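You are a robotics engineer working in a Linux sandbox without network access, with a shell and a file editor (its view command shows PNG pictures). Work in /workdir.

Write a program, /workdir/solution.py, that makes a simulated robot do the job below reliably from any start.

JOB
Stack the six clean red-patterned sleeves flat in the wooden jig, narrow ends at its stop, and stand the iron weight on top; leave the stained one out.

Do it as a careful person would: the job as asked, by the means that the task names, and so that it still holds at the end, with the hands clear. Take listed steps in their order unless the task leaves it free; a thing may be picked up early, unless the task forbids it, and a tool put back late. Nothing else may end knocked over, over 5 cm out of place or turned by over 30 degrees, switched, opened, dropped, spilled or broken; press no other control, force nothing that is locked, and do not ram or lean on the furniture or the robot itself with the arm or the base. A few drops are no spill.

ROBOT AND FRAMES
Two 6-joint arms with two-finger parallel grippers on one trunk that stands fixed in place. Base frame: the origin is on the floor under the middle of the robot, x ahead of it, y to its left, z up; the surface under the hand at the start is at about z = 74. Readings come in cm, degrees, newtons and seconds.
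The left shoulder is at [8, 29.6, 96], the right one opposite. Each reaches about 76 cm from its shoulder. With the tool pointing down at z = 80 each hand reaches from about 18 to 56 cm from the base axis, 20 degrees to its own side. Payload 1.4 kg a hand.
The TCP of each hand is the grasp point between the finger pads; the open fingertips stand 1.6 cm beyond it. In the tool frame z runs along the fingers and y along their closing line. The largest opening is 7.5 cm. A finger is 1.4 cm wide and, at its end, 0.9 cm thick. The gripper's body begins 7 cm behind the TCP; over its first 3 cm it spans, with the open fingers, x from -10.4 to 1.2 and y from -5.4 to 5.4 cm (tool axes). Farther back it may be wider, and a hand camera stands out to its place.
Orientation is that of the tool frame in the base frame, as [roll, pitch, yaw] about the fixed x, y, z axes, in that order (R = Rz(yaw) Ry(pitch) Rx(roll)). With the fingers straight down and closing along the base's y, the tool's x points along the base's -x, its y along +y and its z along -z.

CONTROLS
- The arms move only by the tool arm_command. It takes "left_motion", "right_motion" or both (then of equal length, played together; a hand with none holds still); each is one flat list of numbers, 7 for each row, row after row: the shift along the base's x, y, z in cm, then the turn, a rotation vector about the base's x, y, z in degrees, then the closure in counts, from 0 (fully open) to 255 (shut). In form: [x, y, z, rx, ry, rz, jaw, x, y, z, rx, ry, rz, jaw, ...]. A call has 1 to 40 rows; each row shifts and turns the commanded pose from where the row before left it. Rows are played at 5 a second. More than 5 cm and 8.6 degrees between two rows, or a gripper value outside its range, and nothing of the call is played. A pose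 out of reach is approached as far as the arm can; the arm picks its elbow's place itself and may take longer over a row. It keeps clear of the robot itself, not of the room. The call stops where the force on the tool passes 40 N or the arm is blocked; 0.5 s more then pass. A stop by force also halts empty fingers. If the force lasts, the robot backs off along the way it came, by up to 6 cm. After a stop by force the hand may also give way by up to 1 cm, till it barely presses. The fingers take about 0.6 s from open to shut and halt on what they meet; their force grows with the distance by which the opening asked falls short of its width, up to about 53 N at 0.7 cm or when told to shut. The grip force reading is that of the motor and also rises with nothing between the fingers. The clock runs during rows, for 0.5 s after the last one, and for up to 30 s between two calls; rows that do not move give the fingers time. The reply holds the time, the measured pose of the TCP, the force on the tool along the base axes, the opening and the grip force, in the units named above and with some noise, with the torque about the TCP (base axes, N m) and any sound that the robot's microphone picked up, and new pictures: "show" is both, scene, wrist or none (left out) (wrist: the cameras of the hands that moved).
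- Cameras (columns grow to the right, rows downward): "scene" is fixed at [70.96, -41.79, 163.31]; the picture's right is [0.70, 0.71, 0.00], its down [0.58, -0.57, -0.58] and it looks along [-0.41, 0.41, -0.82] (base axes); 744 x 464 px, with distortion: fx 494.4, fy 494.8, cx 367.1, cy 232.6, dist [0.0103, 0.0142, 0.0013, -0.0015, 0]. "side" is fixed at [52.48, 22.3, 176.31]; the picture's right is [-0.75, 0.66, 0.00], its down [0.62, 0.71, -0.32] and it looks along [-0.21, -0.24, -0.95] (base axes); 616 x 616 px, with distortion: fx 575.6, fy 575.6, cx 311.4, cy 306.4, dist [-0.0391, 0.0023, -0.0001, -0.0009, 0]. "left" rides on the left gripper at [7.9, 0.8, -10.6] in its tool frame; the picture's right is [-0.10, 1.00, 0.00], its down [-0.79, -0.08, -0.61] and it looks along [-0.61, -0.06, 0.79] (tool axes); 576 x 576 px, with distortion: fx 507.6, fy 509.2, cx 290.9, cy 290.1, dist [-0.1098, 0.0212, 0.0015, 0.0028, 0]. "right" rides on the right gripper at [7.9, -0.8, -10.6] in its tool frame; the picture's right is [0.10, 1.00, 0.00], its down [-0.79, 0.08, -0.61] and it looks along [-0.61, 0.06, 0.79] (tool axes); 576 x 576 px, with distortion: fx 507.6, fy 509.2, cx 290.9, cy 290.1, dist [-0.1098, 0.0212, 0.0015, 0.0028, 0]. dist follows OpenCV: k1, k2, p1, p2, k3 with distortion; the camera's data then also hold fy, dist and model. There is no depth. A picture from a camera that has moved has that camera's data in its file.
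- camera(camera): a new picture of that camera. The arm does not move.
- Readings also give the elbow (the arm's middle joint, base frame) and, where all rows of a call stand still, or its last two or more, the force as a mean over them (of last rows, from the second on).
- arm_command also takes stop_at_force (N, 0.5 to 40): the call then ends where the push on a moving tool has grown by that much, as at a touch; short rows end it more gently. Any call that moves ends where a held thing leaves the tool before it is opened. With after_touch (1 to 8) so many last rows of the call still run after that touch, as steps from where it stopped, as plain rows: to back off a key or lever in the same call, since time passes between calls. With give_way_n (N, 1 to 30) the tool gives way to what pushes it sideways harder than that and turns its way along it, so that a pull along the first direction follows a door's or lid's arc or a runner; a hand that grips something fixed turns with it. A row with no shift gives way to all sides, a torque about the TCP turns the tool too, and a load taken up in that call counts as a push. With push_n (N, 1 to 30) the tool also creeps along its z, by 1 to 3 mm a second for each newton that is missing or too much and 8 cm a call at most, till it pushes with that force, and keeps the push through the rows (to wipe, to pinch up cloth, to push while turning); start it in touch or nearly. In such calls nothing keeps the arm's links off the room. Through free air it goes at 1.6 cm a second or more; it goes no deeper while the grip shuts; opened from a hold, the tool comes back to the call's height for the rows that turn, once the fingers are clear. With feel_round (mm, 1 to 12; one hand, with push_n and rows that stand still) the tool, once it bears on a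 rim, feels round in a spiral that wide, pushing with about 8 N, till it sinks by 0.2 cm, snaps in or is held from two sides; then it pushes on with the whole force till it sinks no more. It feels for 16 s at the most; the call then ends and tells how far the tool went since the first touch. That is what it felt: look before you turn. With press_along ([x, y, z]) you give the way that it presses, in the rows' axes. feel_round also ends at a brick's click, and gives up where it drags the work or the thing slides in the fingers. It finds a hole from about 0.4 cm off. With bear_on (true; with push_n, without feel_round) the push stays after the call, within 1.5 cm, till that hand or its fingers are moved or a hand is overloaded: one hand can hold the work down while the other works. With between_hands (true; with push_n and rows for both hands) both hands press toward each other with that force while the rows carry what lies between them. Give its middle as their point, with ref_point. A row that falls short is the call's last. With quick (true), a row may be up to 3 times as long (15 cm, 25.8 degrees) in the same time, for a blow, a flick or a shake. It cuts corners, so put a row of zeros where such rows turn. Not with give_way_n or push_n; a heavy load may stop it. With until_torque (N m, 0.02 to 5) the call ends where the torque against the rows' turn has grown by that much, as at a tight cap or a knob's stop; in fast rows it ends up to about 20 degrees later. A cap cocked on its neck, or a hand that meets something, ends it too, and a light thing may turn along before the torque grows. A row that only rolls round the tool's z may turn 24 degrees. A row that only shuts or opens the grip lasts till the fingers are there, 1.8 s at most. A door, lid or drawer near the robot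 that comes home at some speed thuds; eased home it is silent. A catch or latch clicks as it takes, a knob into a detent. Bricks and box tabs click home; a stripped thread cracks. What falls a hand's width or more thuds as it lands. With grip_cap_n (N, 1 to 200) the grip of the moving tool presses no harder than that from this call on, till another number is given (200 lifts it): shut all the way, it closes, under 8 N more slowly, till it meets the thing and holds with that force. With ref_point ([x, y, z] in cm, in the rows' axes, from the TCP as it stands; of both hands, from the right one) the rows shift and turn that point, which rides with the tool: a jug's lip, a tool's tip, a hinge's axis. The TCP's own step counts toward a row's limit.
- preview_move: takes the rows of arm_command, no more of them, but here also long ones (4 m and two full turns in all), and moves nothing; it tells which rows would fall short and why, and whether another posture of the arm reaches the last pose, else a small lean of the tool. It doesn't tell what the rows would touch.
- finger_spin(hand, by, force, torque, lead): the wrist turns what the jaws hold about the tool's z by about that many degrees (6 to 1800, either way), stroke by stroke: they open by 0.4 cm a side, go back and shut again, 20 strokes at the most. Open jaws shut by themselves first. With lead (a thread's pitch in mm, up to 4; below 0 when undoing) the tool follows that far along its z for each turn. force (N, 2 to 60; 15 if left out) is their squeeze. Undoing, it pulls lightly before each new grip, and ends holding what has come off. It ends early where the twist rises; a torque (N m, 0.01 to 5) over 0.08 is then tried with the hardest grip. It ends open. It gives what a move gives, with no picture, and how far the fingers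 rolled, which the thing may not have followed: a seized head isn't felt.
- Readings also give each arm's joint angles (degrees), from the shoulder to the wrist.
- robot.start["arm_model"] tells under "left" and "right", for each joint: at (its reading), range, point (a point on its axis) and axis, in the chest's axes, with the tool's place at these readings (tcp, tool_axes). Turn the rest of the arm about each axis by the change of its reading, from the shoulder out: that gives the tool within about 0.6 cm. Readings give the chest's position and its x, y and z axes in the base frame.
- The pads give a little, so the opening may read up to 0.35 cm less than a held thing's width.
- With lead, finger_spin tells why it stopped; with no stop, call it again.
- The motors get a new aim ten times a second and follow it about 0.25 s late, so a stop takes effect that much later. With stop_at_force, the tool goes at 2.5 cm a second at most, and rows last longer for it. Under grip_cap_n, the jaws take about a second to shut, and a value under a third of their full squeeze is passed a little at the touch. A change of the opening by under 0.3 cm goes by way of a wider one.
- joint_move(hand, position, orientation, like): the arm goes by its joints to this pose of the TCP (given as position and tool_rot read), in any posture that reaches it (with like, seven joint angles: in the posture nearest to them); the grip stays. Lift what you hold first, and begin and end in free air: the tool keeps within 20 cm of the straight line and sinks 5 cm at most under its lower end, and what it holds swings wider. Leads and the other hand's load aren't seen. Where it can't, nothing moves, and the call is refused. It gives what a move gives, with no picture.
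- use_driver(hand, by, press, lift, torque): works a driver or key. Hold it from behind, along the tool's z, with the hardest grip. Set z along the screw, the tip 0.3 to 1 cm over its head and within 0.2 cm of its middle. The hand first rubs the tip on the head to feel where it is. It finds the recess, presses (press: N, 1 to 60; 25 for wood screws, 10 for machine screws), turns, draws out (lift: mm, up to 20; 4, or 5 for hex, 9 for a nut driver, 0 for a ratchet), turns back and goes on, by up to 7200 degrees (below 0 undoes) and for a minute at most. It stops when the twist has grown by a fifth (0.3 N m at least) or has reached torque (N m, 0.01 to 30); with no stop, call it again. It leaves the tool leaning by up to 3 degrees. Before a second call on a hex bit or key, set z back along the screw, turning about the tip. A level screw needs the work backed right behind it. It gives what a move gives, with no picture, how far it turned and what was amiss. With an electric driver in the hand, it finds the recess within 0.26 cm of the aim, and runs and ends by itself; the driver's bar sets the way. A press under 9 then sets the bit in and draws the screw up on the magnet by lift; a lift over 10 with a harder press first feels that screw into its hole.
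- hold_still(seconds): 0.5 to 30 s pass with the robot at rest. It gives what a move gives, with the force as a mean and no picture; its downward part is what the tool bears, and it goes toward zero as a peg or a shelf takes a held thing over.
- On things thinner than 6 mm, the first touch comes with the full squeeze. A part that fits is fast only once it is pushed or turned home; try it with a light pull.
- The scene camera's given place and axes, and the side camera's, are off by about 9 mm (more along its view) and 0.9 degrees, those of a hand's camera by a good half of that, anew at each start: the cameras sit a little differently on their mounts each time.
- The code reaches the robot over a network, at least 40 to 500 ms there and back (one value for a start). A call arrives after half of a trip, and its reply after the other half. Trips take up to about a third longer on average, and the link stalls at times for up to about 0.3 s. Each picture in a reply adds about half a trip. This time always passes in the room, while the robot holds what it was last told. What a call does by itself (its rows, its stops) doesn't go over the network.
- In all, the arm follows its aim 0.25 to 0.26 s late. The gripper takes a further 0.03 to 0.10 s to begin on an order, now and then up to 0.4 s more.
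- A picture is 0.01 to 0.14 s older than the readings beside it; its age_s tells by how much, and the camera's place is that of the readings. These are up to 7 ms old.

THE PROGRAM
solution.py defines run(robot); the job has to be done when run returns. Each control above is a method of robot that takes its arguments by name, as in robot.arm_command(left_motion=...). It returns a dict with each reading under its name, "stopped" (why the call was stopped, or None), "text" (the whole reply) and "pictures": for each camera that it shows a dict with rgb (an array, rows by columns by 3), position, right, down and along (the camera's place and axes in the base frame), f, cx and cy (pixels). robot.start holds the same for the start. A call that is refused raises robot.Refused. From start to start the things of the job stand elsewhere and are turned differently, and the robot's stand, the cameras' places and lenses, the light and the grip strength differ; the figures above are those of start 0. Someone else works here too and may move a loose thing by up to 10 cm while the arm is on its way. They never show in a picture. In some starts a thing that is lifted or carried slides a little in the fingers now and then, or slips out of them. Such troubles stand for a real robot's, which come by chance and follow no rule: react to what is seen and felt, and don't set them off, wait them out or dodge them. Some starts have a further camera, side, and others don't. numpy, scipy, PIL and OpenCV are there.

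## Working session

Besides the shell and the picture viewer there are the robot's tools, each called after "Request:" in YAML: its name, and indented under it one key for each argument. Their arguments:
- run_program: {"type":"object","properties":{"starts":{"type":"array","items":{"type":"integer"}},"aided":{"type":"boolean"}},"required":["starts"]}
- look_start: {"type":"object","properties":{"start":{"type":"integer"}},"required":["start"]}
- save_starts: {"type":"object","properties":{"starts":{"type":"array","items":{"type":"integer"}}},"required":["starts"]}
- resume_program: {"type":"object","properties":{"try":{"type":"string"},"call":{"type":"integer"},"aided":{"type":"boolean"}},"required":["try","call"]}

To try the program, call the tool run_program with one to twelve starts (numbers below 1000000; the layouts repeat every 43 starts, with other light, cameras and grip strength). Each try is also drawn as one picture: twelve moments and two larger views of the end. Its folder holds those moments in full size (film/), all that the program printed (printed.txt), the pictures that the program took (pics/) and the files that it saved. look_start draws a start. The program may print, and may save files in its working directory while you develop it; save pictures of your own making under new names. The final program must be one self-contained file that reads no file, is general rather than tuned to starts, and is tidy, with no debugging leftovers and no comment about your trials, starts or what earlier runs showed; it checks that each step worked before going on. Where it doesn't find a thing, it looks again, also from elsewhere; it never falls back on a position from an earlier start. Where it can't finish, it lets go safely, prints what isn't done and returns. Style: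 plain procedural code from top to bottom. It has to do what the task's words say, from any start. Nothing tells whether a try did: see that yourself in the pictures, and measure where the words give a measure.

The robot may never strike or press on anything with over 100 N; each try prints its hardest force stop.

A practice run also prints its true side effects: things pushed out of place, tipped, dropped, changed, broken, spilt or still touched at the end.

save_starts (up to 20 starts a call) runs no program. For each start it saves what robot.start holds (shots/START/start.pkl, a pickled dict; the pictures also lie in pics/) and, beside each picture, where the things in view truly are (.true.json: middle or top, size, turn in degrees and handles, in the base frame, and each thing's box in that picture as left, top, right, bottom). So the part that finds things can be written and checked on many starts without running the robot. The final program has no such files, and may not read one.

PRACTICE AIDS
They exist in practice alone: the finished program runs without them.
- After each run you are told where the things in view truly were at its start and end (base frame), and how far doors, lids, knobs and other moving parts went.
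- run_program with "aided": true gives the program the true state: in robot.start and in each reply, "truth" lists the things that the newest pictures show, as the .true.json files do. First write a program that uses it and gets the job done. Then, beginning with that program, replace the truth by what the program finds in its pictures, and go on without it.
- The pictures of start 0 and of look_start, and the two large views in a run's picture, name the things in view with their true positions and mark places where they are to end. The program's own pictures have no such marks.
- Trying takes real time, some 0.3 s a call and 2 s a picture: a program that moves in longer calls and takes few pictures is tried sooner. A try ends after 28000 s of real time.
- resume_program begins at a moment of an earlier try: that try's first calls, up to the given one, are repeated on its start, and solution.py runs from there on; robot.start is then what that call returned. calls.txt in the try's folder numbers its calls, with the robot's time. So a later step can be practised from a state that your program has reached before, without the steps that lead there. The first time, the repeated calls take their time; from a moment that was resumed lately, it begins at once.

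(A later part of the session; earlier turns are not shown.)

```bash
cd /workdir; cat dev/dbg.py dev/p2.py
```

```text
OFF = [0, 0, 0]  #D
np.set_printoptions(precision=2, suppress=True, linewidth=190)  #D
LAST, COUNT = [None], [0]  #D
def note(*a): print(*a, file=open('log.txt', 'a'), flush=True)  #D
def keep(view, edges, found): LAST[0] = view, edges, found  #D
DEBUG.append(keep)  #D
def snap(tag, marks=()):  #D
    view, edges, found = LAST[0]; im = view['lens']['rgb'][..., ::-1].copy(); vis = shows(view, edges['points'])  #D
    for k, (u, v) in enumerate(project(view, edges['points'])):  #D
        if vis[k]: cv2.circle(im, (int(u * 8), int(v * 8)), 12, (255, 0, 0) if found[k] else (0, 0, 255), -1, cv2.LINE_AA, 3)  #D
    for u, v in project(view, np.reshape(marks, (-1, 3))): cv2.circle(im, (int(u), int(v)), 2, (255, 0, 255), -1)  #D
    COUNT[0] += 1; cv2.imwrite('v%02d_%s.jpg' % (COUNT[0], tag), im)  #D
TRUE = {}  #D
def truth(robot, tag='', lo=-99, hi=99):  #D
    if 'truth' not in robot.start: return  #D
    def poses(rep):  #D
        out = []  #D
        for t in {tuple(t['centre']): t for t in rep['truth'] if 'sleeve' in t['name']}.values():  #D
            c = np.array(t['corners']); k = int(np.argmin([np.linalg.norm(c[i] - c[(i + 1) % 4]) for i in range(4)]))  #D
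            a, b = (c[k] + c[(k + 1) % 4]) / 2, (c[(k + 2) % 4] + c[(k + 3) % 4]) / 2  #D
            out.append((np.r_[a[:2], np.degrees(np.arctan2(*(b - a)[1::-1]))], t['top_z'], t['name'][0]))  #D
        return sorted(out, key=lambda o: o[0][1])  #D
    if 'J' not in TRUE: TRUE['J'] = poses(robot.start)[0][0] * [1, 1, 0] + [0.15, -16.5, 0]  #D
    rep = robot.camera(camera='side' if 'side' in robot.start['pictures'] else 'scene')  #D
    note('     TRUE', tag, *['%s%s z%.1f' % (n if n == 's' else '', relative(TRUE['J'], p).round(1), z - 75) for p, z, n in poses(rep) if lo < p[1] - TRUE['J'][1] < hi])  #D
DUMPS = [0]  #D
def dump(arm, job):  #D
    import pickle; DUMPS[0] += 1  #D
    a = {k: v for k, v in arm.items() if k != 'robot'}; a['reply'] = {'pictures': {k: dict(v) for k, v in a['reply'].get('pictures', {}).items()}}  #D
    pickle.dump((a, job), open('d%02d.pkl' % DUMPS[0], 'wb')); note('   dump', DUMPS[0])  #D
def held(arm, job, tag, near=None):  #D
    robot = arm['robot']  #D
    if 'truth' not in robot.start: return  #D
    if 'J' not in TRUE: truth(robot)  #D
    rep = robot.camera(camera='side' if 'side' in robot.start['pictures'] else 'scene')  #D
    tip = tip_of(arm, job['jig']); ts = [t for t in rep['truth'] if 'sleeve' in t['name']]  #D
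    t = min(ts, key=lambda t: np.linalg.norm((into(TRUE['J'], t['centre']) - [0, 0, 75] - tip - [-1, 4, 0]) * [1, 1, 3]))  #D
    c = into(TRUE['J'], t['corners']) - [0, 0, 75]  #D
    note('     HELD', tag, 'tip', tip.round(1), 'NF', c[0].round(1), 'NN', c[1].round(1), 'WN', c[2].round(1), 'WF', c[3].round(1), 'C', (into(TRUE['J'], t['centre']) - [0, 0, 75]).round(1))  #D
def wtruth(robot, job, arm=None):  #D
    if 'truth' not in robot.start: return  #D
    if 'J' not in TRUE: truth(robot)  #D
    rep = robot.camera(camera='scene')  #D
    for t in rep['truth']:  #D
        if 'weight' in t['name']: note('     WEIGHT', np.array(t['centre']), 'jig', into(TRUE['J'], t['centre']), {k: v for k, v in t.items() if 'tilt' in k or 'top' in k}, '' if arm is None else ('tcp-knob', arm['place'] - t['centre'] - [0, 0, 1.4])); break  #D
def wsnap(view, foot):  #D
    im = view['lens']['rgb'][..., ::-1].copy()  #D
    for r, lo, hi in WEIGHT:  #D
        for z in (lo, hi):  #D
            for u, v in project(view, foot + ring(r, z)): cv2.circle(im, (int(u), int(v)), 1, (255, 0, 255), -1)  #D
    COUNT[0] += 1; cv2.imwrite('v%02d_weight.jpg' % COUNT[0], np.hstack([im, cv2.cvtColor((255 * view['maps'][DARK] * view['free']).astype(np.uint8), cv2.COLOR_GRAY2BGR)]))  #D


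# ---------------------------------------------------------------- arms

class Unfinished(Exception):
    """A step failed although it was tried again."""


JOINTS = [0, 1, 3, 4, 5, 6]
PLAY = np.array([0.3, 1.45, 1.15, 0.75, 0.85, 0.55])


def forward(arm, q):
    """Pose of the TCP at these joint angles, and how it changes with each of them."""
    model, axes, shift, joints = arm["model"], np.eye(3), arm["chest"], []
    for angle, j in zip(q, JOINTS):
        point, axis = axes @ model["point"][j] + shift, axes @ model["axis"][j]
        joints.append((point, axis))
        step = spin(axis * (angle - model["at"][j]))
        axes, shift = step @ axes, step @ (shift - point) + point
    tcp = axes @ model["tcp"] + shift
    points, lines = np.array(joints).transpose(1, 0, 2)
    return tcp, axes @ np.transpose(model["tool_axes"]), np.vstack([np.radians(np.cross(lines, tcp - points).T), lines.T])


def inverse(arm, place, axes, q):
    """Joint angles for a pose, starting from q, and what is left of the distance to it."""
    low, high = np.array(arm["model"]["range"])[JOINTS].T
    for _ in range(25):
        tcp, now, jacobian = forward(arm, q)
        error = np.r_[place - tcp, rotvec(axes @ now.T)]
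        if np.abs(error).max() < 0.005:
            break
        step = np.linalg.solve(jacobian.T @ jacobian + 1e-4 * np.eye(6), jacobian.T @ error)
        q = np.clip(q + step / max(1, np.abs(step).max() / 20), low, high)
    return q, np.abs(error).max()


def believe(arm, bias):
    """Take the joints to stand this far from their motors' readings."""
    arm["bias"] = bias
    arm["place"], arm["axes"], _ = forward(arm, arm["motors"] + bias)


def read(arm, reply):
    name = arm["name"]
    place, axes = np.array(reply[name + "_position"], float), turn(*reply[name + "_tool_rot"])
    arm["motors"] = inverse(arm, place, axes, np.array(reply[name + "_joint angles"], float)[JOINTS])[0]
    arm["gap"], arm["force"], arm["reply"] = reply[name + "_finger_gap"], np.array(reply[name + "_force"], float), reply
    believe(arm, arm["bias"])


def new_arm(robot, name):
    arm = {"name": name, "robot": robot, "model": robot.start["arm_model"][name], "chest": np.array(robot.start["chest position"], float),
           "opening": 7.5, "lead": np.array([-PLAY, PLAY]), "bias": np.zeros(6), "mount": None, "located": False}
    read(arm, robot.start)
    arm["aim"], arm["home"] = (arm["place"], arm["axes"]), (arm["place"] - [3, 0, 0], arm["axes"])
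    return arm


def learn(arm, way, moved):
    """Note how far each joint has stayed behind its aim: a small surprise is friction, a large one a load, which acts both ways."""
    lag = inverse(arm, *arm["aim"], arm["motors"])[0] - arm["motors"]
    change = lag - np.where(way > 0, arm["lead"][1], arm["lead"][0])
    driven = moved | (way * change > 0)
    change = np.where(driven, change, lag - np.clip(lag, *arm["lead"]))
    friction = np.clip(change, -0.3 - 0.5 * PLAY, 0.3 + 0.5 * PLAY)
    arm["lead"] = arm["lead"] + change - friction + friction * driven * np.where([way < 0, way > 0], 0.8, 0.15)


def move(arm, poses, opening=None, step=3.0, rest=1, free=True, **options):
    """Take the TCP through the poses on straight lines, aiming each joint past its goal by its friction.

    In free air, where the arm comes to rest teaches how much that friction is, and a stopped move is finished slowly."""
    arm["opening"] = arm["opening"] if opening is None else opening
    counts = 255 * (1 - arm["opening"] / 7.5)
    before, (aim, aim_axes) = arm["motors"], arm["aim"]
    lead = np.clip(inverse(arm, aim, aim_axes, before)[0] - before, *arm["lead"])
    place, axes, rows, passed, way = arm["place"], arm["axes"], [], [], np.zeros(6)
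    q = anchor = before + arm["bias"]
    for k, (goal, goal_axes) in enumerate(poses):
        swing = rotvec(goal_axes @ axes.T)
        n = int(max(np.linalg.norm(goal - place) / step, np.linalg.norm(swing) / (2.5 * step))) + 1
        for s in np.arange(1, n + 1) / n:
            q = inverse(arm, place + s * (goal - place), spin(s * swing) @ axes, q)[0]
            moving = np.abs(q - anchor) > 0.08
            way, anchor = np.where(moving, np.sign(q - anchor), way), np.where(moving, q, anchor)
            lead = np.where(way > 0, arm["lead"][1], np.where(way < 0, arm["lead"][0], 0.6 * lead + 0.4 * arm["lead"].mean(0)))
            target, target_axes, _ = forward(arm, q - arm["bias"] + lead)
            row = np.r_[target - aim, rotvec(target_axes @ aim_axes.T)]
            parts = int(max(np.linalg.norm(row[:3]) / 4.9, np.linalg.norm(row[3:]) / 8.4)) + 1
            rows += [[*(row / parts), counts]] * parts
            passed.append((place + (s - 0.5 / n) * (goal - place), k))
            aim, aim_axes = target, target_axes
        place, axes = goal, goal_axes
    rows += [[0, 0, 0, 0, 0, 0, counts]] * rest
    for k in range(0, len(rows), 40):
        chosen = {key: value for key, value in options.items() if key != "show" or k + 40 >= len(rows)}
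        reply = arm["robot"].arm_command(**{arm["name"] + "_motion": np.ravel(rows[k:k + 40]).tolist()}, **chosen)
        if reply["stopped"]:
            break
    read(arm, reply)
    arm["aim"] = forward(arm, arm["motors"])[:2] if reply["stopped"] else (aim, aim_axes)
    if free and rest and not reply["stopped"]:
        learn(arm, way, way * (arm["motors"] - before) > 0.15)
    if len(poses): note('  mv', arm["name"][0], 't %.1f' % reply['t'], 'err', arm['place'] - poses[-1][0], rotvec(arm['axes'] @ poses[-1][1].T), 'F', arm['force'], 'gap', arm['gap'], reply['stopped'] or '')  #D
    if reply["stopped"] and free and len(poses):
        if "stop_at_force" in options:
            raise Unfinished("the %s arm is blocked" % arm["name"])
        k = min(passed, key=lambda point: np.linalg.norm(point[0] - arm["place"]))[1]
        move(arm, poses[k:], step=1, rest=rest, stop_at_force=30, **options)


def arrive(arm, pose, within, **options):
    """Move to a pose, and again while the arm comes to rest too far from it."""
    for _ in range(4):
        move(arm, [pose], **options)
        if np.linalg.norm(arm["place"] - pose[0]) < within:
            break


def tip_at(frame, point, tilt, gap=0.0):
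    """The TCP pose that puts the right-hand fingertip at a point of a flat frame (z above the deck), the tool tilted from straight down."""
    axes = turn(z=frame[2] + tilt[2]) @ turn(x=tilt[0]) @ turn(y=tilt[1]) @ DOWN
    return outof(frame, point) + [0, 0, DECK] - axes @ [0, -gap / 2, 1.6], axes


def tip_of(arm, frame, gap=0.0):
    return into(frame, arm["place"] + arm["axes"] @ [0, -gap / 2, 1.6]) - [0, 0, DECK]


def touch(arm, frame, point, tilt, gap=0.0):
    """Lower the fingertip toward this point, and on past it, until something holds it up. Returns its height there."""
    for depth in point[2] - np.array([0, 0.5, 1.0]):
        move(arm, [tip_at(frame, (point[0], point[1], depth), tilt, gap)], step=1, free=False)
        level = tip_of(arm, frame, gap)[2]
        note('   touch', tip_of(arm, frame, gap) - [point[0], point[1], 0], depth)  #D
        if level > depth + 0.3:
            break
    return level


def outward(arm, point):
    return unit((point - arm["chest"] - arm["model"]["point"][0]) * [1, 1, 0])


def bearing(arm, point):
    return np.degrees(np.arctan2(*outward(arm, point)[1::-1]))


def reaches(arm, pose, spare=2.5):
    return inverse(arm, pose[0] + spare * outward(arm, pose[0]), pose[1], arm["motors"])[1] < 0.05


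def withdraw(arm):
    """Straight up, then back to where the arm began."""
    if np.linalg.norm(arm["place"] - arm["home"][0]) > 4:
        lift = arm["place"] + [0, 0, max(0, DECK + 10 - arm["place"][2])] - outward(arm, arm["place"])
        move(arm, [(lift, arm["axes"]), arm["home"]], rest=0)


def hand_view(arm):
    """What the hand's camera shows now, placed where the arm is believed to be."""
    name = arm["name"]
    picture = arm["reply"].get("pictures", {}).get(name) or arm["robot"].camera(camera=name)["pictures"][name]
    if arm["mount"] is None:
        arm["mount"] = find_mount(picture, *forward(arm, arm["motors"])[:2], arm["gap"])
    view = dict(new_view(picture), place=arm["place"] + arm["axes"] @ arm["mount"][0], axes=arm["axes"] @ arm["mount"][1])
    mask_fingers(view, arm["place"], arm["axes"], arm["gap"])
    return view


def correct(arm, change):
    q = inverse(arm, arm["place"] + change[:3], spin(change[3:]) @ arm["axes"], arm["motors"] + arm["bias"])[0]
    believe(arm, q - arm["motors"])
```

```bash
cd /workdir; cat dev/p3.py
```

```text
# ---------------------------------------------------------------- looking

def things(job, without=None, margin=1.0):
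    """The fixtures and the paper that may hide them; the sleeves on the rails are drawn larger by the margin."""
    parts = fixtures(job["jig"]) + [sleeve(pose, DECK, margin) for k, pose in job["row"].items() if k != without]
    return parts + [solid(job["jig"], (0, 30), (-4, -8.3), (4, 8.3), DECK, DECK + 0.2, PAPER)] * (job["stacked"] > 0)


def fixed_edges(job):
    return range(len(fixtures(job["jig"])))


def new_job(jig):
    """The jig, and where on the rails beside it to look for the sleeves, the topmost first."""
    return {"jig": jig, "row": {k: absolute(jig, (0.2, 16.5 + 7 * k, 0)) for k in range(SLEEVES)}, "stacked": 0}


def survey(view):
    """Where the scene camera sees the jig with the row of sleeves."""
    jig = np.array([28.0, -17.0, 0.0])
    for grids, gap in (([span(18, 1), span(25, 1), span(12, 4)], 3), ([span(1, 0.25), span(1, 0.25), span(3, 0.5)], 1.5)):
        solids = things(new_job(jig), margin=0)
        jig = search(view, outline(view, solids, range(len(solids)), 1.5), jig, grids, gap)
    return jig


def find_camera(view, arm, job, share):
    """The change of the hand's believed pose that fits the view to the fixtures; None if they aren't recognised."""
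    solids, centre, best = things(job, margin=0), np.r_[arm["place"][:2], 0], (0, None)
    edges = outline(view, solids, range(len(solids)), 0.8)
    tries = [(centre, 0.5), (search(view, edges, centre, [span(1.5, 0.3), span(1.5, 0.3), [0]], 7), 0.7)] * arm["located"]
    for seen, doubt in tries + [(None, 1.5)]:
        if seen is None:
            seen = search(view, edges, centre, [span(5, 0.5), span(5, 0.5), span(4, 4)], 12)
        first = np.r_[(centre - seen)[:2], 0, 0, 0, -seen[2]]
        ranges = [reach for reach in (30, 18, 10, 6, 4) if reach < 40 * doubt]
        change, _, count, shares = fit(shifted(view, arm["place"], first), arm["place"] + first[:3], (doubt, 3 * doubt), ranges, things(job), fixed_edges(job))
        note('   cam', first[[0, 1, 5]], change, count, round(shares[0], 2))  #D
        if count > 1.1 * best[0] and count >= 40 and shares[0] > share:
            best = count, np.r_[first[:3] + change[:3], rotvec(spin(change[3:]) @ spin(first[3:]))]
            if shares[0] > 0.85:
                break
    return best[1]


def look(arm, job, share=0.65):
    """Correct the arm's bias by its camera's picture. Returns the corrected view, or None."""
    view = hand_view(arm)
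    dump(arm, job)  #D
    change = find_camera(view, arm, job, share)
    if change is None:
        snap('nolook')  #D
        return None
    view = shifted(view, arm["place"], change)
    correct(arm, change)
    arm["located"] = True
    return view


def look_at_jig(arm, job, heights=(9, 13, 17)):
    for height in heights:
        move(arm, [tip_at(job["jig"], (7, -3, height), (40, 0, -14))], 7.5, rest=2, show="wrist")
        view = look(arm, job)
        if view is not None:
            return view
    raise Unfinished("the jig is not recognised")


def find_jig(right):
    """Find the jig and the stained sleeve from above, then place the jig where the right arm's readings have it."""
    view = new_view(right["robot"].start["pictures"]["scene"])
    job = seen = new_job(survey(view))
    blots = [blot(view, pose) for pose in seen["row"].values()]
    look_at_jig(right, job, (13, 17, 21))
    shift = np.r_[(forward(right, right["motors"])[0] - right["place"])[:2], 0]
    correct(right, np.r_[shift, 0, 0, 0])
    job = dict(new_job(seen["jig"] + shift), scene_shift=shift, stained=np.argmax(blots) if max(blots) > 3 else None)
    move(right, [tip_at(job["jig"], (15, -7.5, 5), (61, RAKE, EDGE_YAW))], 2, rest=2, show="wrist")
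    look(right, job)
    job["bias at jig"] = right["bias"]
    return job


def find_sleeve(arm, job, k):
    """Look for sleeve k where it was last known, then from higher up and farther around. Notes its pose; returns the view."""
    for height, grids, gap in ((9, (span(2.5, 0.25), span(3, 0.25), span(10, 1)), 6), (14, (span(6, 0.5), span(8, 0.5), span(20, 2)), 9),
                               (19, (span(10, 0.5), span(14, 0.5), span(30, 3)), 9)):
        pose = job["row"][k]
        if arm["name"] == "right":
            spot = tip_at(pose * [1, 1, 0], (9, -8 - (height - 9) / 2, height), (44, 0, -14))
        else:
            middle = outof(pose, (14, -1, 0))
            spot = tip_at((*middle[:2], min(bearing(arm, middle), -15)), (-9, 0, height + 1), (0, 0, 0))
        move(arm, [spot], 7.5, rest=2, show="wrist")
        view = look(arm, job)
        if view is None:
            continue
        solids = things(job, without=k)
        pose = search(view, outline(view, solids + [sleeve(pose, DECK + 0.03)], [len(solids)], 0.7), pose, grids, gap)
        change, pose, count, shares = fit(view, arm["place"], (0.2, 0.6), (10, 6, 4, 4), solids, fixed_edges(job), pose)
        note('   sleeve', k, relative(job["jig"], pose), change, count, np.round(shares, 2), 'blot', blot(view, pose)); snap('sleeve%d' % k)  #D
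        if shares[1] > 0.6:
            correct(arm, change)
            job["row"][k] = pose
            return view
    raise Unfinished("sleeve %d of the row is not found" % (k + 1))


# ---------------------------------------------------------------- sleeves

def drag(arm, start, goal, point, level):
    """Press the shut fingertips on a point of a sleeve, at about this level, and slide it from one flat pose to another."""
    heading = min(bearing(arm, (outof(start, point) + outof(goal, point)) / 2), 0) - start[2]
    for lean in range(8, 48, 8):
        tilt = (0, -lean, heading)
        x, y, z = np.add(point, [0, 0, level]) + turn(z=heading) @ turn(y=-lean) @ [0.65, 0, 0]
        if all(reaches(arm, tip_at(pose, (x, y, z + 4), tilt)) for pose in (start, goal)):
            break
    note('   drag', relative(start, goal), tilt)  #D
    move(arm, [tip_at(start, (x, y, z + h), tilt) for h in (5, 1.5)], 0)
    z = touch(arm, start, (x, y, z - 1.1), tilt)
    x, y = tip_of(arm, start)[:2]
    place, axes = tip_at(goal, (x, y, z - 0.5), tilt)
    ahead = np.zeros(3)
    for _ in range(4):
        move(arm, [(place + ahead, axes)], step=1.2, free=False)
        short = (place - arm["place"]) * [1, 1, 0]
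        if np.linalg.norm(short) < 0.25 + 0.05 * np.linalg.norm((goal - start)[:2]):
            break
        ahead += 0.7 * short
    move(arm, [(arm["place"] + [0, 0, 4], axes)], step=2, rest=0)


def slide(left, job, k, y):
    """Slide sleeve k along the rails until it lies square, this far from the jig."""
    jig = job["jig"]
    for attempt in range(5):
        find_sleeve(left, job, k)
        start = relative(jig, job["row"][k])
        middle = outof(start, (14, 0, 0))[1]
        if abs(middle - y) < 1.5 + 0.3 * attempt and abs(start[2]) < 6 + attempt:
            withdraw(left)
            return
        rail = min(RAILS[1:3], key=lambda x: abs(x - start[0] - 14))
        point = into(start, (rail, outof(start, (rail, -1.5, 0))[1], 0))
        goal = absolute(jig, (rail - point[0], y, 0))
        drag(left, job["row"][k], goal, point, 0)
        job["row"][k] = goal
        truth(left["robot"], 'dragged', 8, 70)  #D
    raise Unfinished("sleeve %d of the row does not slide" % (k + 1))


def scoop_site(job, k):
    """Where the near edge of sleeve k crosses between the middle rails, and the yaw of a finger pad along that edge."""
    x, y, yaw = relative(job["jig"], absolute(job["row"][k], (15.5, -5.3, 0)))
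    return absolute(job["jig"], (np.clip(x, 14.0, 15.4), y, 0)), EDGE_YAW + yaw


def within_reach(right, job, k):
    site, yaw = scoop_site(job, k)
    return reaches(right, tip_at(site, (0, 2, -0.5), (30, RAKE, yaw), SCOOP_GAP), 3.5)


def scoop(arm, job, k, clearance):
    """Skim the lower finger over the table and under the edge of sleeve k, turn it flatter, shut and lift.

    Returns how far from its narrow end the sleeve is held, or None."""
    site, yaw = scoop_site(job, k)
    upright, flat = (30, RAKE, yaw), (52, RAKE, yaw)
    held(arm, job, 'before')  #D
    move(arm, [tip_at(site, p, upright, SCOOP_GAP) for p in ((-0.5, -1.2, 4.5), (0, -0.7, 1.6))], SCOOP_GAP, step=2)
    table = touch(arm, site, (0, -0.7, -1.4), upright, SCOOP_GAP)
    for y, z in ((-1.2, 0.28), (-0.4, 0.13), (0.4, 0.03), (1.5, 0)):
        move(arm, [tip_at(site, (0, y, table + clearance + z), upright, SCOOP_GAP)], step=0.5, free=y < 1)
        note('   slid', tip_of(arm, site, SCOOP_GAP) - [0, 0, table])  #D
    grip = tip_of(arm, job["row"][k], SCOOP_GAP)[0]
    move(arm, [tip_at(site, (0, 2.1, table + 1.0), flat, SCOOP_GAP)], step=1.2, rest=0)
    move(arm, [], 0, rest=4)
    note('   shut', round(grip, 2), tip_of(arm, job["row"][k]), arm["gap"])  #D
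    job["row"][k] = job["row"][k] + [0, 1, 0]
    move(arm, [tip_at(site, p, flat) for p in ((0, 2.5, 4), (0, 0, 10))], step=2, rest=0)
    return grip if arm["gap"] > HELD else None


def lay(arm, job, grip):
    """Bring the held sleeve down between the fences, a little back where they are wider apart, and slide it up to the stop."""
    believe(arm, job["bias at jig"])
    way = [(4, 0.5, 13, 72), (4, -3, 8.5, 72), (2.5, -5, 5.5, 67), (1.0, -4.0, 3.4, 63), (-0.2, -3.4, 2.5, 61),
           (-0.2, -6.8, 2.5, 61), (-0.2, -7.5, 5, 61)]
    way = [tip_at(job["jig"], (grip + x + OFF[0], y + OFF[1], z), (tilt, RAKE, EDGE_YAW + 1.7 + OFF[2])) for x, y, z, tilt in way]
    move(arm, way[:1], step=2.5, rest=0)
    move(arm, way[1:4], step=1.5)
    move(arm, way[4:5], step=0.8)
    held(arm, job, 'low')  #D
    move(arm, [], 2, rest=3)
    move(arm, way[5:], step=1.2, rest=2, show="wrist")
    job["stacked"] += 1
    if look(arm, job, 0.9) is not None:
        job["bias at jig"] = arm["bias"]
    truth(arm["robot"], 'laid', -99, 9)  #D


def stack_faults(view, job):
    """How much of each fence's top is under paper, by side and end, and how far the paper stands out at the wide end."""
    def paper(x, y, z):
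        points = outof(job["jig"], np.stack(np.broadcast_arrays(x, y, z), -1))
        return sample(view["maps"][PAPER], project(view, points)), shows(view, points)

    x = np.linspace(*FENCES.T, 16, axis=1)
    tops, seen = paper(x, np.reshape([-1, 1], (2, 1, 1)) * (3.85 + 0.12 * x), FENCE_TOP)
    ends = paper(np.arange(24, 34, 0.1), span(4, 1)[:, None], DECK + 0.1 * job["stacked"] + 0.1)[0]
    note('   faults', (tops * seen).sum(2).ravel(), seen.sum(2).ravel(), 24 + 0.1 * (ends > 0.5).sum(1) - 27)  #D
    return (tops * seen).sum(2) / np.maximum(seen.sum(2), 6), np.median(24 + 0.1 * (ends > 0.5).sum(1)) - 26.75


def tuck(arm, job, side, x, beyond):
    """Through the gap between the fences, push a sleeve's edge inward until it is this far beyond its place."""
    jig, tilt, edge = job["jig"], (0, -8, 0), 2.8 + 0.12 * x + 1.0 - beyond
    move(arm, [tip_at(jig, (15, side * 9, z), tilt) for z in (6, 1)], 0)
    deck = touch(arm, jig, (15, side * 9, -1.8), tilt) + DECK - TOP
    move(arm, [tip_at(jig, p, tilt) for p in ((15, side * 9, deck + 1), (x, side * 8.5, deck + 0.6))], step=1)
    for y in (edge + 1.2, edge):
        move(arm, [tip_at(jig, (x, side * y, deck + 0.5), tilt)], step=0.6)
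    held(arm, job, 'tucked')  #D
    move(arm, [tip_at(jig, (x, side * (edge + 1.5), deck + z), tilt) for z in (1, 6)], step=2, rest=0)


def settle(right, job):
    """Check that the top sleeve lies flat between the fences and at the stop, and nudge it until it does."""
    jig, tucks, drags = job["jig"], 0, 0
    for _ in range(7):
        covered, gap = stack_faults(look_at_jig(right, job), job)
        snap('check')  #D
        if covered.max() > 0.3:
            side, end = np.unravel_index(covered.argmax(), covered.shape)
            tuck(right, job, (-1, 1)[side], (12.3, 15.3)[end], 0.3 + 0.3 * tucks)
            tucks += 1
        elif gap > 0.45:
            drag(right, absolute(jig, (gap, 0, 0)), absolute(jig, (-0.4 - 0.3 * drags, 0, 0)), (14, 0, 0), 0.12 * job["stacked"])
            drags += 1
        else:
            return
        truth(right["robot"], 'nudged', -99, 9)  #D
    raise Unfinished("a sleeve does not lie flat at the stop")


def make_room(right, job):
    move(right, [tip_at(job["jig"], (8, -14, 14), (40, 0, -14))], 7.5, rest=0)


def stack_sleeve(right, left, job, k):
    """Take sleeve k to the jig, unless it turns out to be stained."""
    for clearance in (0.17, 0.1, 0.2, 0.05, 0.25, 0.12, 0.17):
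        if not within_reach(right, job, k) and relative(job["jig"], job["row"][k])[1] > STATION + 2:
            make_room(right, job)
            slide(left, job, k, STATION)
        if blot(find_sleeve(right, job, k), job["row"][k]) > 3:
            job["stained"] = k
            return
        grip = scoop(right, job, k, clearance)
        if grip is not None:
            del job["row"][k]
            lay(right, job, grip)
            settle(right, job)
            return
    raise Unfinished("sleeve %d of the row could not be picked up" % (k + 1))


def stack_sleeves(right, left, job):
    """Stack the clean sleeves from the top of the row down. The stained one is slid off those under it, and back afterward."""
    places = dict(job["row"])
    for k in range(SLEEVES):
        note('SLEEVE', k)  #D
        if k != job["stained"]:
            stack_sleeve(right, left, job, k)
        if k == job["stained"] and k < SLEEVES - 1:
            make_room(right, job)
            slide(left, job, k, PARKING)
    make_room(right, job)
    for k in job["row"]:
        slide(left, job, k, relative(job["jig"], places[k])[1])
```

```bash
cd /workdir; cat dev/p4.py
```

```text
# ---------------------------------------------------------------- weight

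def camera_clear(job, place, axes):
    camera = place + axes @ [7.9, 0, -10.6]
    gaps = [np.hypot(max(0, -cv2.pointPolygonTest(part["corners"][:, :2].astype(np.float32), tuple(camera[:2]), True)), max(0, camera[2] - part["high"]))
            for part in things(job, margin=0)]
    return min(gaps + [camera[2] - TOP]) > 2.8 and (camera[0] > 22 or camera[2] > 90)


def stance(arm, job, foot, lean, spare):
    """Tool axes with this lean in which the arm can hold the standing weight with its camera clear of everything, or None."""
    knob = foot + KNOB
    for swing in (0, 12, -12, 24, -24, 36, -36, 50, -50):
        axes = turn(z=bearing(arm, knob) + swing) @ turn(y=-lean) @ DOWN
        if all(camera_clear(job, knob - back * axes[:, 2], axes) for back in (0, 2, 4)) and reaches(arm, (knob + [0, 0, 2], axes), spare):
            return axes
    return None


def plan_weight(arms, job, foot, goal):
    """The arm that can carry the weight most upright, and its tool axes for taking it and for setting it down."""
    for spare, lean, arm in itertools.product((3, 2, 1, 0), (15, 25, 33, 40, 45, 50, 54, 57), arms):
        taking, setting = stance(arm, job, foot, lean, spare), stance(arm, job, goal, lean, spare)
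        if taking is not None and setting is not None:
            note('   plan', arm['name'], lean, spare, foot, np.degrees(np.arctan2([taking[1, 2], setting[1, 2]], [taking[0, 2], setting[0, 2]])))  #D
            return arm, taking, setting
    raise Unfinished("the weight is out of reach")


def find_weight(arms, job, goal):
    """Where the scene camera shows the weight's foot, and whether that is in the jig."""
    for arm in arms:
        withdraw(arm)
    view = new_view(arms[0]["robot"].camera(camera="scene")["pictures"]["scene"])
    foot, match = spot_weight(view, (58, -5, TOP), (28, 45))
    x, y, _ = into(job["jig"], foot + job["scene_shift"])
    in_jig = 0 < x < 27 and abs(y) < 8
    if in_jig:
        foot, match = spot_weight(view, (foot[0], foot[1], goal[2]), (3, 3), 0.3)
    note('   scene weight', foot + job["scene_shift"], match, in_jig, into(job['jig'], foot + job["scene_shift"])); wsnap(view, foot); wtruth(arms[0]['robot'], job)  #D
    return foot + job["scene_shift"], in_jig and match > 0.6


def see_weight(arm, foot, axes, back, room):
    """Look from this far back at the weight. Returns its foot, if it shows within this room of where it is expected."""
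    move(arm, [(foot + KNOB - back * axes[:, 2], axes)], step=2, rest=2, show="wrist")
    view = hand_view(arm)
    dump(arm, {'knob': foot + KNOB})  #D
    seen, match = spot_weight(view, foot, (room, room))
    note('   knob', seen - foot, round(match, 2), fit_weight(view, seen) - foot); wsnap(view, fit_weight(view, seen))  #D
    return fit_weight(view, seen) if match > 0.5 else None


def grip_knob(arm, knob, axes):
    """Shut the fingers on the knob; higher up if they meet the disc, deeper if they meet nothing. Tells whether they hold it."""
    move(arm, [(knob - 1.5 * axes[:, 2], axes)], step=1.2)
    for _ in range(3):
        arrive(arm, (knob, axes), 0.35, step=0.8)
        move(arm, [], 0, rest=5)
        wtruth(arm['robot'], None, arm)  #D
        if 2 < arm["gap"] < 3.2:
            return True
        knob = knob + ([0, 0, 0.8] if arm["gap"] > 2 else 0.8 * axes[:, 2])
        move(arm, [], 7.5, rest=4)
    return False


def carry(arm, knob, axes):
    """Lift the weight and bring its knob just above this place. Tells whether it is still held."""
    lifted = arm["place"] + [0, 0, 7], arm["axes"]
    for _ in range(3):
        if arm["gap"] > 1 and arm["place"][2] < lifted[0][2] - 1.5:
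            move(arm, [lifted], step=1.2)
    for height, step in ((6, 2), (4, 1), (2.5, 0.8), (1.2, 0.6)):
        if arm["gap"] > 1:
            wtruth(arm['robot'], None, arm)  #D
            move(arm, [(knob + [0, 0, height], axes)], step=step)
    wtruth(arm['robot'], None, arm)  #D
    return arm["gap"] > 1


def set_down(arm):
    """Sink by the shoulder alone until the weight stands, so that no other joint shoves it and the stack sideways."""
    q = arm["motors"] + arm["bias"]
    sink = np.array([0, 0.3 / -forward(arm, q)[2][2, 1], 0, 0, 0, 0])
    for k in range(2, 13):
        pose = forward(arm, q + k * sink)[:2]
        move(arm, [pose], free=False)
        if arm["place"][2] > pose[0][2] + 0.5:
            break
    wtruth(arm['robot'], None, arm)  #D


def let_go(arm, lead):
    """Give the arm back the lead that it had without a load, open and back off."""
    arm["lead"] = lead
    move(arm, [(arm["place"], arm["axes"])], free=False)
    move(arm, [], 6, rest=4)
    place, axes = arm["place"], arm["axes"]
    move(arm, [(place - 1.5 * axes[:, 2] + [0, 0, 1.5], axes), (place - 4 * axes[:, 2] + [0, 0, 5], axes)], step=1.2)


def place_weight(arms, job):
    """Move the weight until the scene camera shows it standing on the middle of the stack."""
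    goal = outof(job["jig"], (13.8, 0, DECK + 0.1 * job["stacked"] + 0.2))
    for attempt in range(7):
        rough, in_jig = find_weight(arms, job, goal)
        if in_jig and np.linalg.norm(rough - goal) < 1.7 + 0.3 * attempt:
            return
        arm, taking, setting = plan_weight(arms, job, rough, goal)
        move(arm, [(rough + KNOB - 10 * taking[:, 2] + [0, 0, 4], taking)], 7.5, rest=0)
        foot = see_weight(arm, rough, taking, 10, 9)
        if foot is not None:
            arm, taking, setting = plan_weight([arm], job, np.r_[foot[:2], rough[2]], goal)
            foot = see_weight(arm, foot, taking, 5, 2)
        if foot is None:
            continue
        hold = KNOB + [0, 0, 0.7 * taking[2, 2] ** 2]
        gripped, lead = grip_knob(arm, foot + hold, taking), arm["lead"]
        if gripped and carry(arm, goal + hold + in_jig * (foot - rough) + 0.8 * outward(arm, goal), setting):
            set_down(arm)
        let_go(arm, lead)
    raise Unfinished("the weight does not stand on the middle of the stack")


# ---------------------------------------------------------------- the job

def run(robot):
    right, left = new_arm(robot, "right"), new_arm(robot, "left")
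    try:
        job = find_jig(right)
        stack_sleeves(right, left, job)
        place_weight((right, left), job)
    except (Unfinished, robot.Refused) as reason:
        print("Not done:", reason)
    for arm in (right, left):
        withdraw(arm)
    truth(robot, 'end')  #D
```

```bash
cd /workdir; cat dev/show.sh; ls; ls tries 2>/dev/null | tail -20; sh dev/show.sh 038_start0 170 | tail -80
```

```text
# usage: show.sh run [width]
grep -v "dump\|^  mv.*gap [0-9.]* $" /workdir/runs/$1*/log.txt -h | sed 's/  */ /g; s/np.float64//g; s/, .foot_top_z.*}//' | cut -c1-${2:-200}
dev
pics
runs
shots
solution.py
start0
 cam [ 5. -1. 4.] [-3.66 -0.08 -0.3 1.38 -6.16 1.26] 161 0.93
 cam [ 0. 0. -0.] [ 0.27 0.18 0.18 -0.67 0.55 0.54] 96 0.82
 cam [-0.3 0.3 -0. ] [ 0.6 -0.12 0.18 -0.66 0.58 0.58] 96 0.81
 cam [-0.5 0.5 -0. ] [ 1.04 -0.34 0.16 -0.51 0.87 0.88] 93 0.79
SLEEVE 0
 cam [ 0. 0. -0.] [-0.08 -0.23 -0.26 0.39 0.37 -0.23] 108 1.0
 sleeve 0 [-0.21 16.57 -1.06] [-0. -0.01 -0.01 0.07 -0.04 -0. ] 123 [0.99 0.99] blot 0.0
 TRUE [-0.1 16.5 -0.6] z0.1 [ 0.5 23.5 -0.2] z0.1 s[ 0.2 30.5 0.6] z0.1 [-0.1 37.5 -0.4] z0.1 [ 0.5 44.5 0.2] z0.1 [ 0.2 51.5 -0.4] z0.1 [-0.1 58.5 0.6] z0.1
 HELD before tip [9.2 8.6 9.2] NF [-0.1 19.3 0. ] NN [-0.1 13.7 0. ] WN [26.6 10.2 0. ] WF [26.8 22.2 0.1] C [13.6 16.4 0. ]
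 touch [-0.24 -0.07 -0.61] -1.4
 slid [-0.22 -1.1 0.28]
 slid [ 0.18 -0.43 0.41]
 slid [-0.08 0.4 0.18]
 slid [0.11 1.46 0.22]
 shut 15.58 [15.37 -2.36 1.61] 0.14
 HELD low tip [15.4 -3.4 2.6] NF [0.3 2.7 0.2] NN [ 0.3 -2.7 1.6] WN [27. -5.5 2.5] WF [27. 6.2 0.2] C [14. 0.2 1.1]
 cam [ 0. 0. -0.] [ 0.4 0.59 -0.93 2.02 -0.45 -0.28] 100 0.95
 TRUE laid [ 0.3 -0.2 0.9] z0.3
 cam [ 0. 0. -0.] [-0.98 -0.9 0.2 -0.12 0.44 0.54] 311 0.95
 faults [0. 0.02 0. 0. ] [12 14 14 16] [-0.2 -0.2 -0.1 -0.1 -0.1 -0.1 -0.1 -0.1 0. ]
SLEEVE 1
 cam [ 0. 0. -0.] [ 0.08 0.27 0.47 -0.33 -0.27 -0.4 ] 118 1.02
 sleeve 1 [ 0.32 24.52 -4.36] [-0. 0.04 -0. -0.2 -0.02 -0.11] 131 [1.02 0.99] blot 0.0
 HELD before tip [ 9.1 15.8 9.3] NF [ 0.2 21.6 0. ] NN [26.6 16.5 0. ] WN [27.6 28.4 0.1] WF [ 0.6 27.2 0. ] C [14. 23.4 0. ]
 touch [-0.27 -0.09 -0.64] -1.4
 slid [-0.09 -1.04 0.43]
 slid [ 0.36 -0.17 0.61]
 slid [-0.04 0.36 0.12]
 slid [0.02 1.48 0.24]
 shut 15.4 [15.41 -2.42 1.47] 0.16
 HELD low tip [15.3 -3.4 2.6] NF [-0.1 0.9 0.2] NN [-0. -3.9 3. ] WN [26.8 -6. 2.9] WF [26.3 5.6 0.3] C [13.4 -0.6 1.8]
 cam [ 0. 0. -0.] [-0.14 -0.25 0.31 -0.74 0.18 0.37] 154 0.94
 TRUE laid [ 0.1 -1.3 2.1] z2.6 [ 0.1 -0.6 2.1] z0.3
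 cam [ 0. 0. -0.] [-0.63 -0.5 0.12 -0.27 0.06 -0.23] 413 0.92
 faults [6.8 0.01 0.13 0. ] [12 13 14 16] [ 0. -0.1 -0.1 -0.2 -0.2 -0.2 -0.1 -0.1 -0.2]
 touch [-0.04 -0.05 -1.44] -1.8
 HELD tucked tip [12.3 -4.9 0.2] NF [-0. 2.3 0.3] NN [-0. -3.3 0.3] WN [26.8 -6.4 0.3] WF [26.8 5.6 0.3] C [13.7 -0.5 0.3]
 TRUE nudged [ 0. -0.6 2. ] z0.3 [-0. -0.5 0.2] z0.3
 cam [ 0. 0. -0.] [-0.12 0.1 0.01 -0.12 0.17 0.28] 400 0.92
 faults [0. 0.01 0.08 0. ] [12 10 15 16] [-0.2 -0.2 -0.2 -0.3 -0.2 -0.2 -0.2 -0.2 -0.2]
SLEEVE 2
 cam [ 0.5 -2. -0. ] [-0.89 1.06 -0.16 -2.14 -4.19 -0.47] 245 1.0
 sleeve 2 [ 0.07 31.09 -0.47] [ 0.07 0.24 -0.09 -0.43 0.14 -0.18] 276 [1. 1.] blot 11.0625
 drag [ 0.11 -15.09 0.47] (0, -8, (-42.79286216911704))
 touch [-0.18 0.22 0.53] -1.0095374843759575
 TRUE dragged s[ 0.7 12.8 20.8] z0.1 [-0.1 37.5 -0.4] z0.1 [ 0.5 44.5 0.2] z0.1 [ 0.2 51.5 -0.4] z0.1 [-0.1 58.5 0.6] z0.1
 cam [ 0. 0. -0.] [-0.55 -0.33 -0.74 0.05 -0.33 -0.39] 214 0.8
 cam [-0.6 0.3 -0. ] [ 0.05 -0.64 -0.74 0.07 -0.34 -0.38] 214 0.8
 cam [-0.5 0.5 -0. ] [-0.05 -0.87 -0.75 0.11 -0.33 -0.4 ] 214 0.82
 sleeve 2 [ 0.55 12.71 20.74] [ 0.01 -0.03 -0.02 0.02 0. 0.03] 308 [0.96 0.99] blot 11.5625
 drag [ 0.58 3.3 -20.74] (0, -16, (-63.43014857975926))
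 touch [-0.03 -0.23 0.32] -0.9208357187189506
 TRUE dragged s[ 0.6 13. 17.4] z0.1 [-0.1 37.5 -0.4] z0.1 [ 0.5 44.5 0.2] z0.1 [ 0.2 51.5 -0.4] z0.1 [-0.1 58.5 0.6] z0.1
 cam [ 0. 0. -0.] [ 0.08 -0.1 -0.12 0.36 -0.1 0.42] 238 0.81
 cam [ 0. 0.3 -0. ] [ 0.08 -0.4 -0.12 0.36 -0.1 0.42] 238 0.81
 cam [ 0. 0. -0.] [ 0.08 -0.12 -0.12 0.39 -0.1 0.43] 238 0.82
 sleeve 2 [ 0.55 12.91 17.26] [ 0.03 0.17 0. -0.36 0.1 -0.08] 336 [0.93 0.99] blot 10.1875
 drag [ 0.56 3.06 -17.26] (0, -16, (-60.288613970232944))
 touch [-0.2 0.26 0.16] -0.9208357187189506
 TRUE dragged s[ 1.4 9.8 23.6] z0.1 [-0.1 37.5 -0.4] z0.1 [ 0.5 44.5 0.2] z0.1 [ 0.2 51.5 -0.4] z0.1 [-0.1 58.5 0.6] z0.1
 cam [ 0. 0. -0.] [-0.03 -0.37 -0.03 0.72 -0.15 0.06] 228 0.79
 cam [ 0. 0. -0.] [-0.04 -0.44 -0.04 0.85 -0.16 0.1 ] 228 0.79
 cam [ 0. 0.5 -0. ] [-0.04 -0.99 -0.04 0.95 -0.19 0.13] 227 0.78
 sleeve 2 [ 1.34 9.7 23.47] [ 0.03 0.3 -0. -0.62 0.02 -0.06] 340 [0.92 1.02] blot 8.0
 drag [ 1.66 6.15 -23.47] (0, -16, (-67.00548545663929))
 touch [-0.06 0.11 0.18] -0.9208357187189506
 TRUE dragged s[ 2.1 8.4 27.2] z0.1 [-0.1 37.5 -0.4] z0.1 [ 0.5 44.5 0.2] z0.1 [ 0.2 51.5 -0.4] z0.1 [-0.1 58.5 0.6] z0.1
 cam [ 0. 0. -0.] [-0.05 -0.37 -0.03 0.67 -0.07 0.1 ] 216 0.74
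 cam [ 0. 0. -0.] [-0.06 -0.43 -0.04 0.79 -0.09 0.13] 214 0.74
 cam [ 0. 0. -0.] [-0.06 -0.51 -0.05 0.93 -0.11 0.17] 214 0.74
 sleeve 2 [-1.15 13.75 11.95] [-0.01 0.16 0.02 -0.27 -0.05 0.07] 273 [0.79 0.1 ] blot 3.4375
 cam [ 0. 0. -0.] [-0.2 0.54 0.13 -0.57 0.22 -0.68] 316 0.78
 cam [-0.3 0. -0. ] [ 0.1 0.55 0.13 -0.57 0.22 -0.68] 316 0.78
 cam [-0.5 0.5 -0. ] [ 0.3 0.05 0.13 -0.58 0.22 -0.68] 316 0.78
 sleeve 2 [ 2.04 8.35 27.08] [-0. 0.09 -0.05 -0.21 -0.09 0.05] 448 [0.93 0.98] blot 10.375
 drag [ 2.26 7.44 -27.08] (0, -16, (-70.66146980285697))
 touch [ 0.02 -0.11 0.43] -0.9208357187189506
 TRUE dragged s[ 2.3 8.1 27.9] z0.1 [-0.1 37.5 -0.4] z0.1 [ 0.5 44.5 0.2] z0.1 [ 0.2 51.5 -0.4] z0.1 [-0.1 58.5 0.6] z0.1
 TRUE end [ 0. -0.6 2. ] z0.3 [-0. -0.5 0.2] z0.3 [-0.1 37.5 -0.4] z0.1 [ 0.5 44.5 0.2] z0.1 [ 0.2 51.5 -0.4] z0.1 [-0.1 58.5 0.6] z0.1
```

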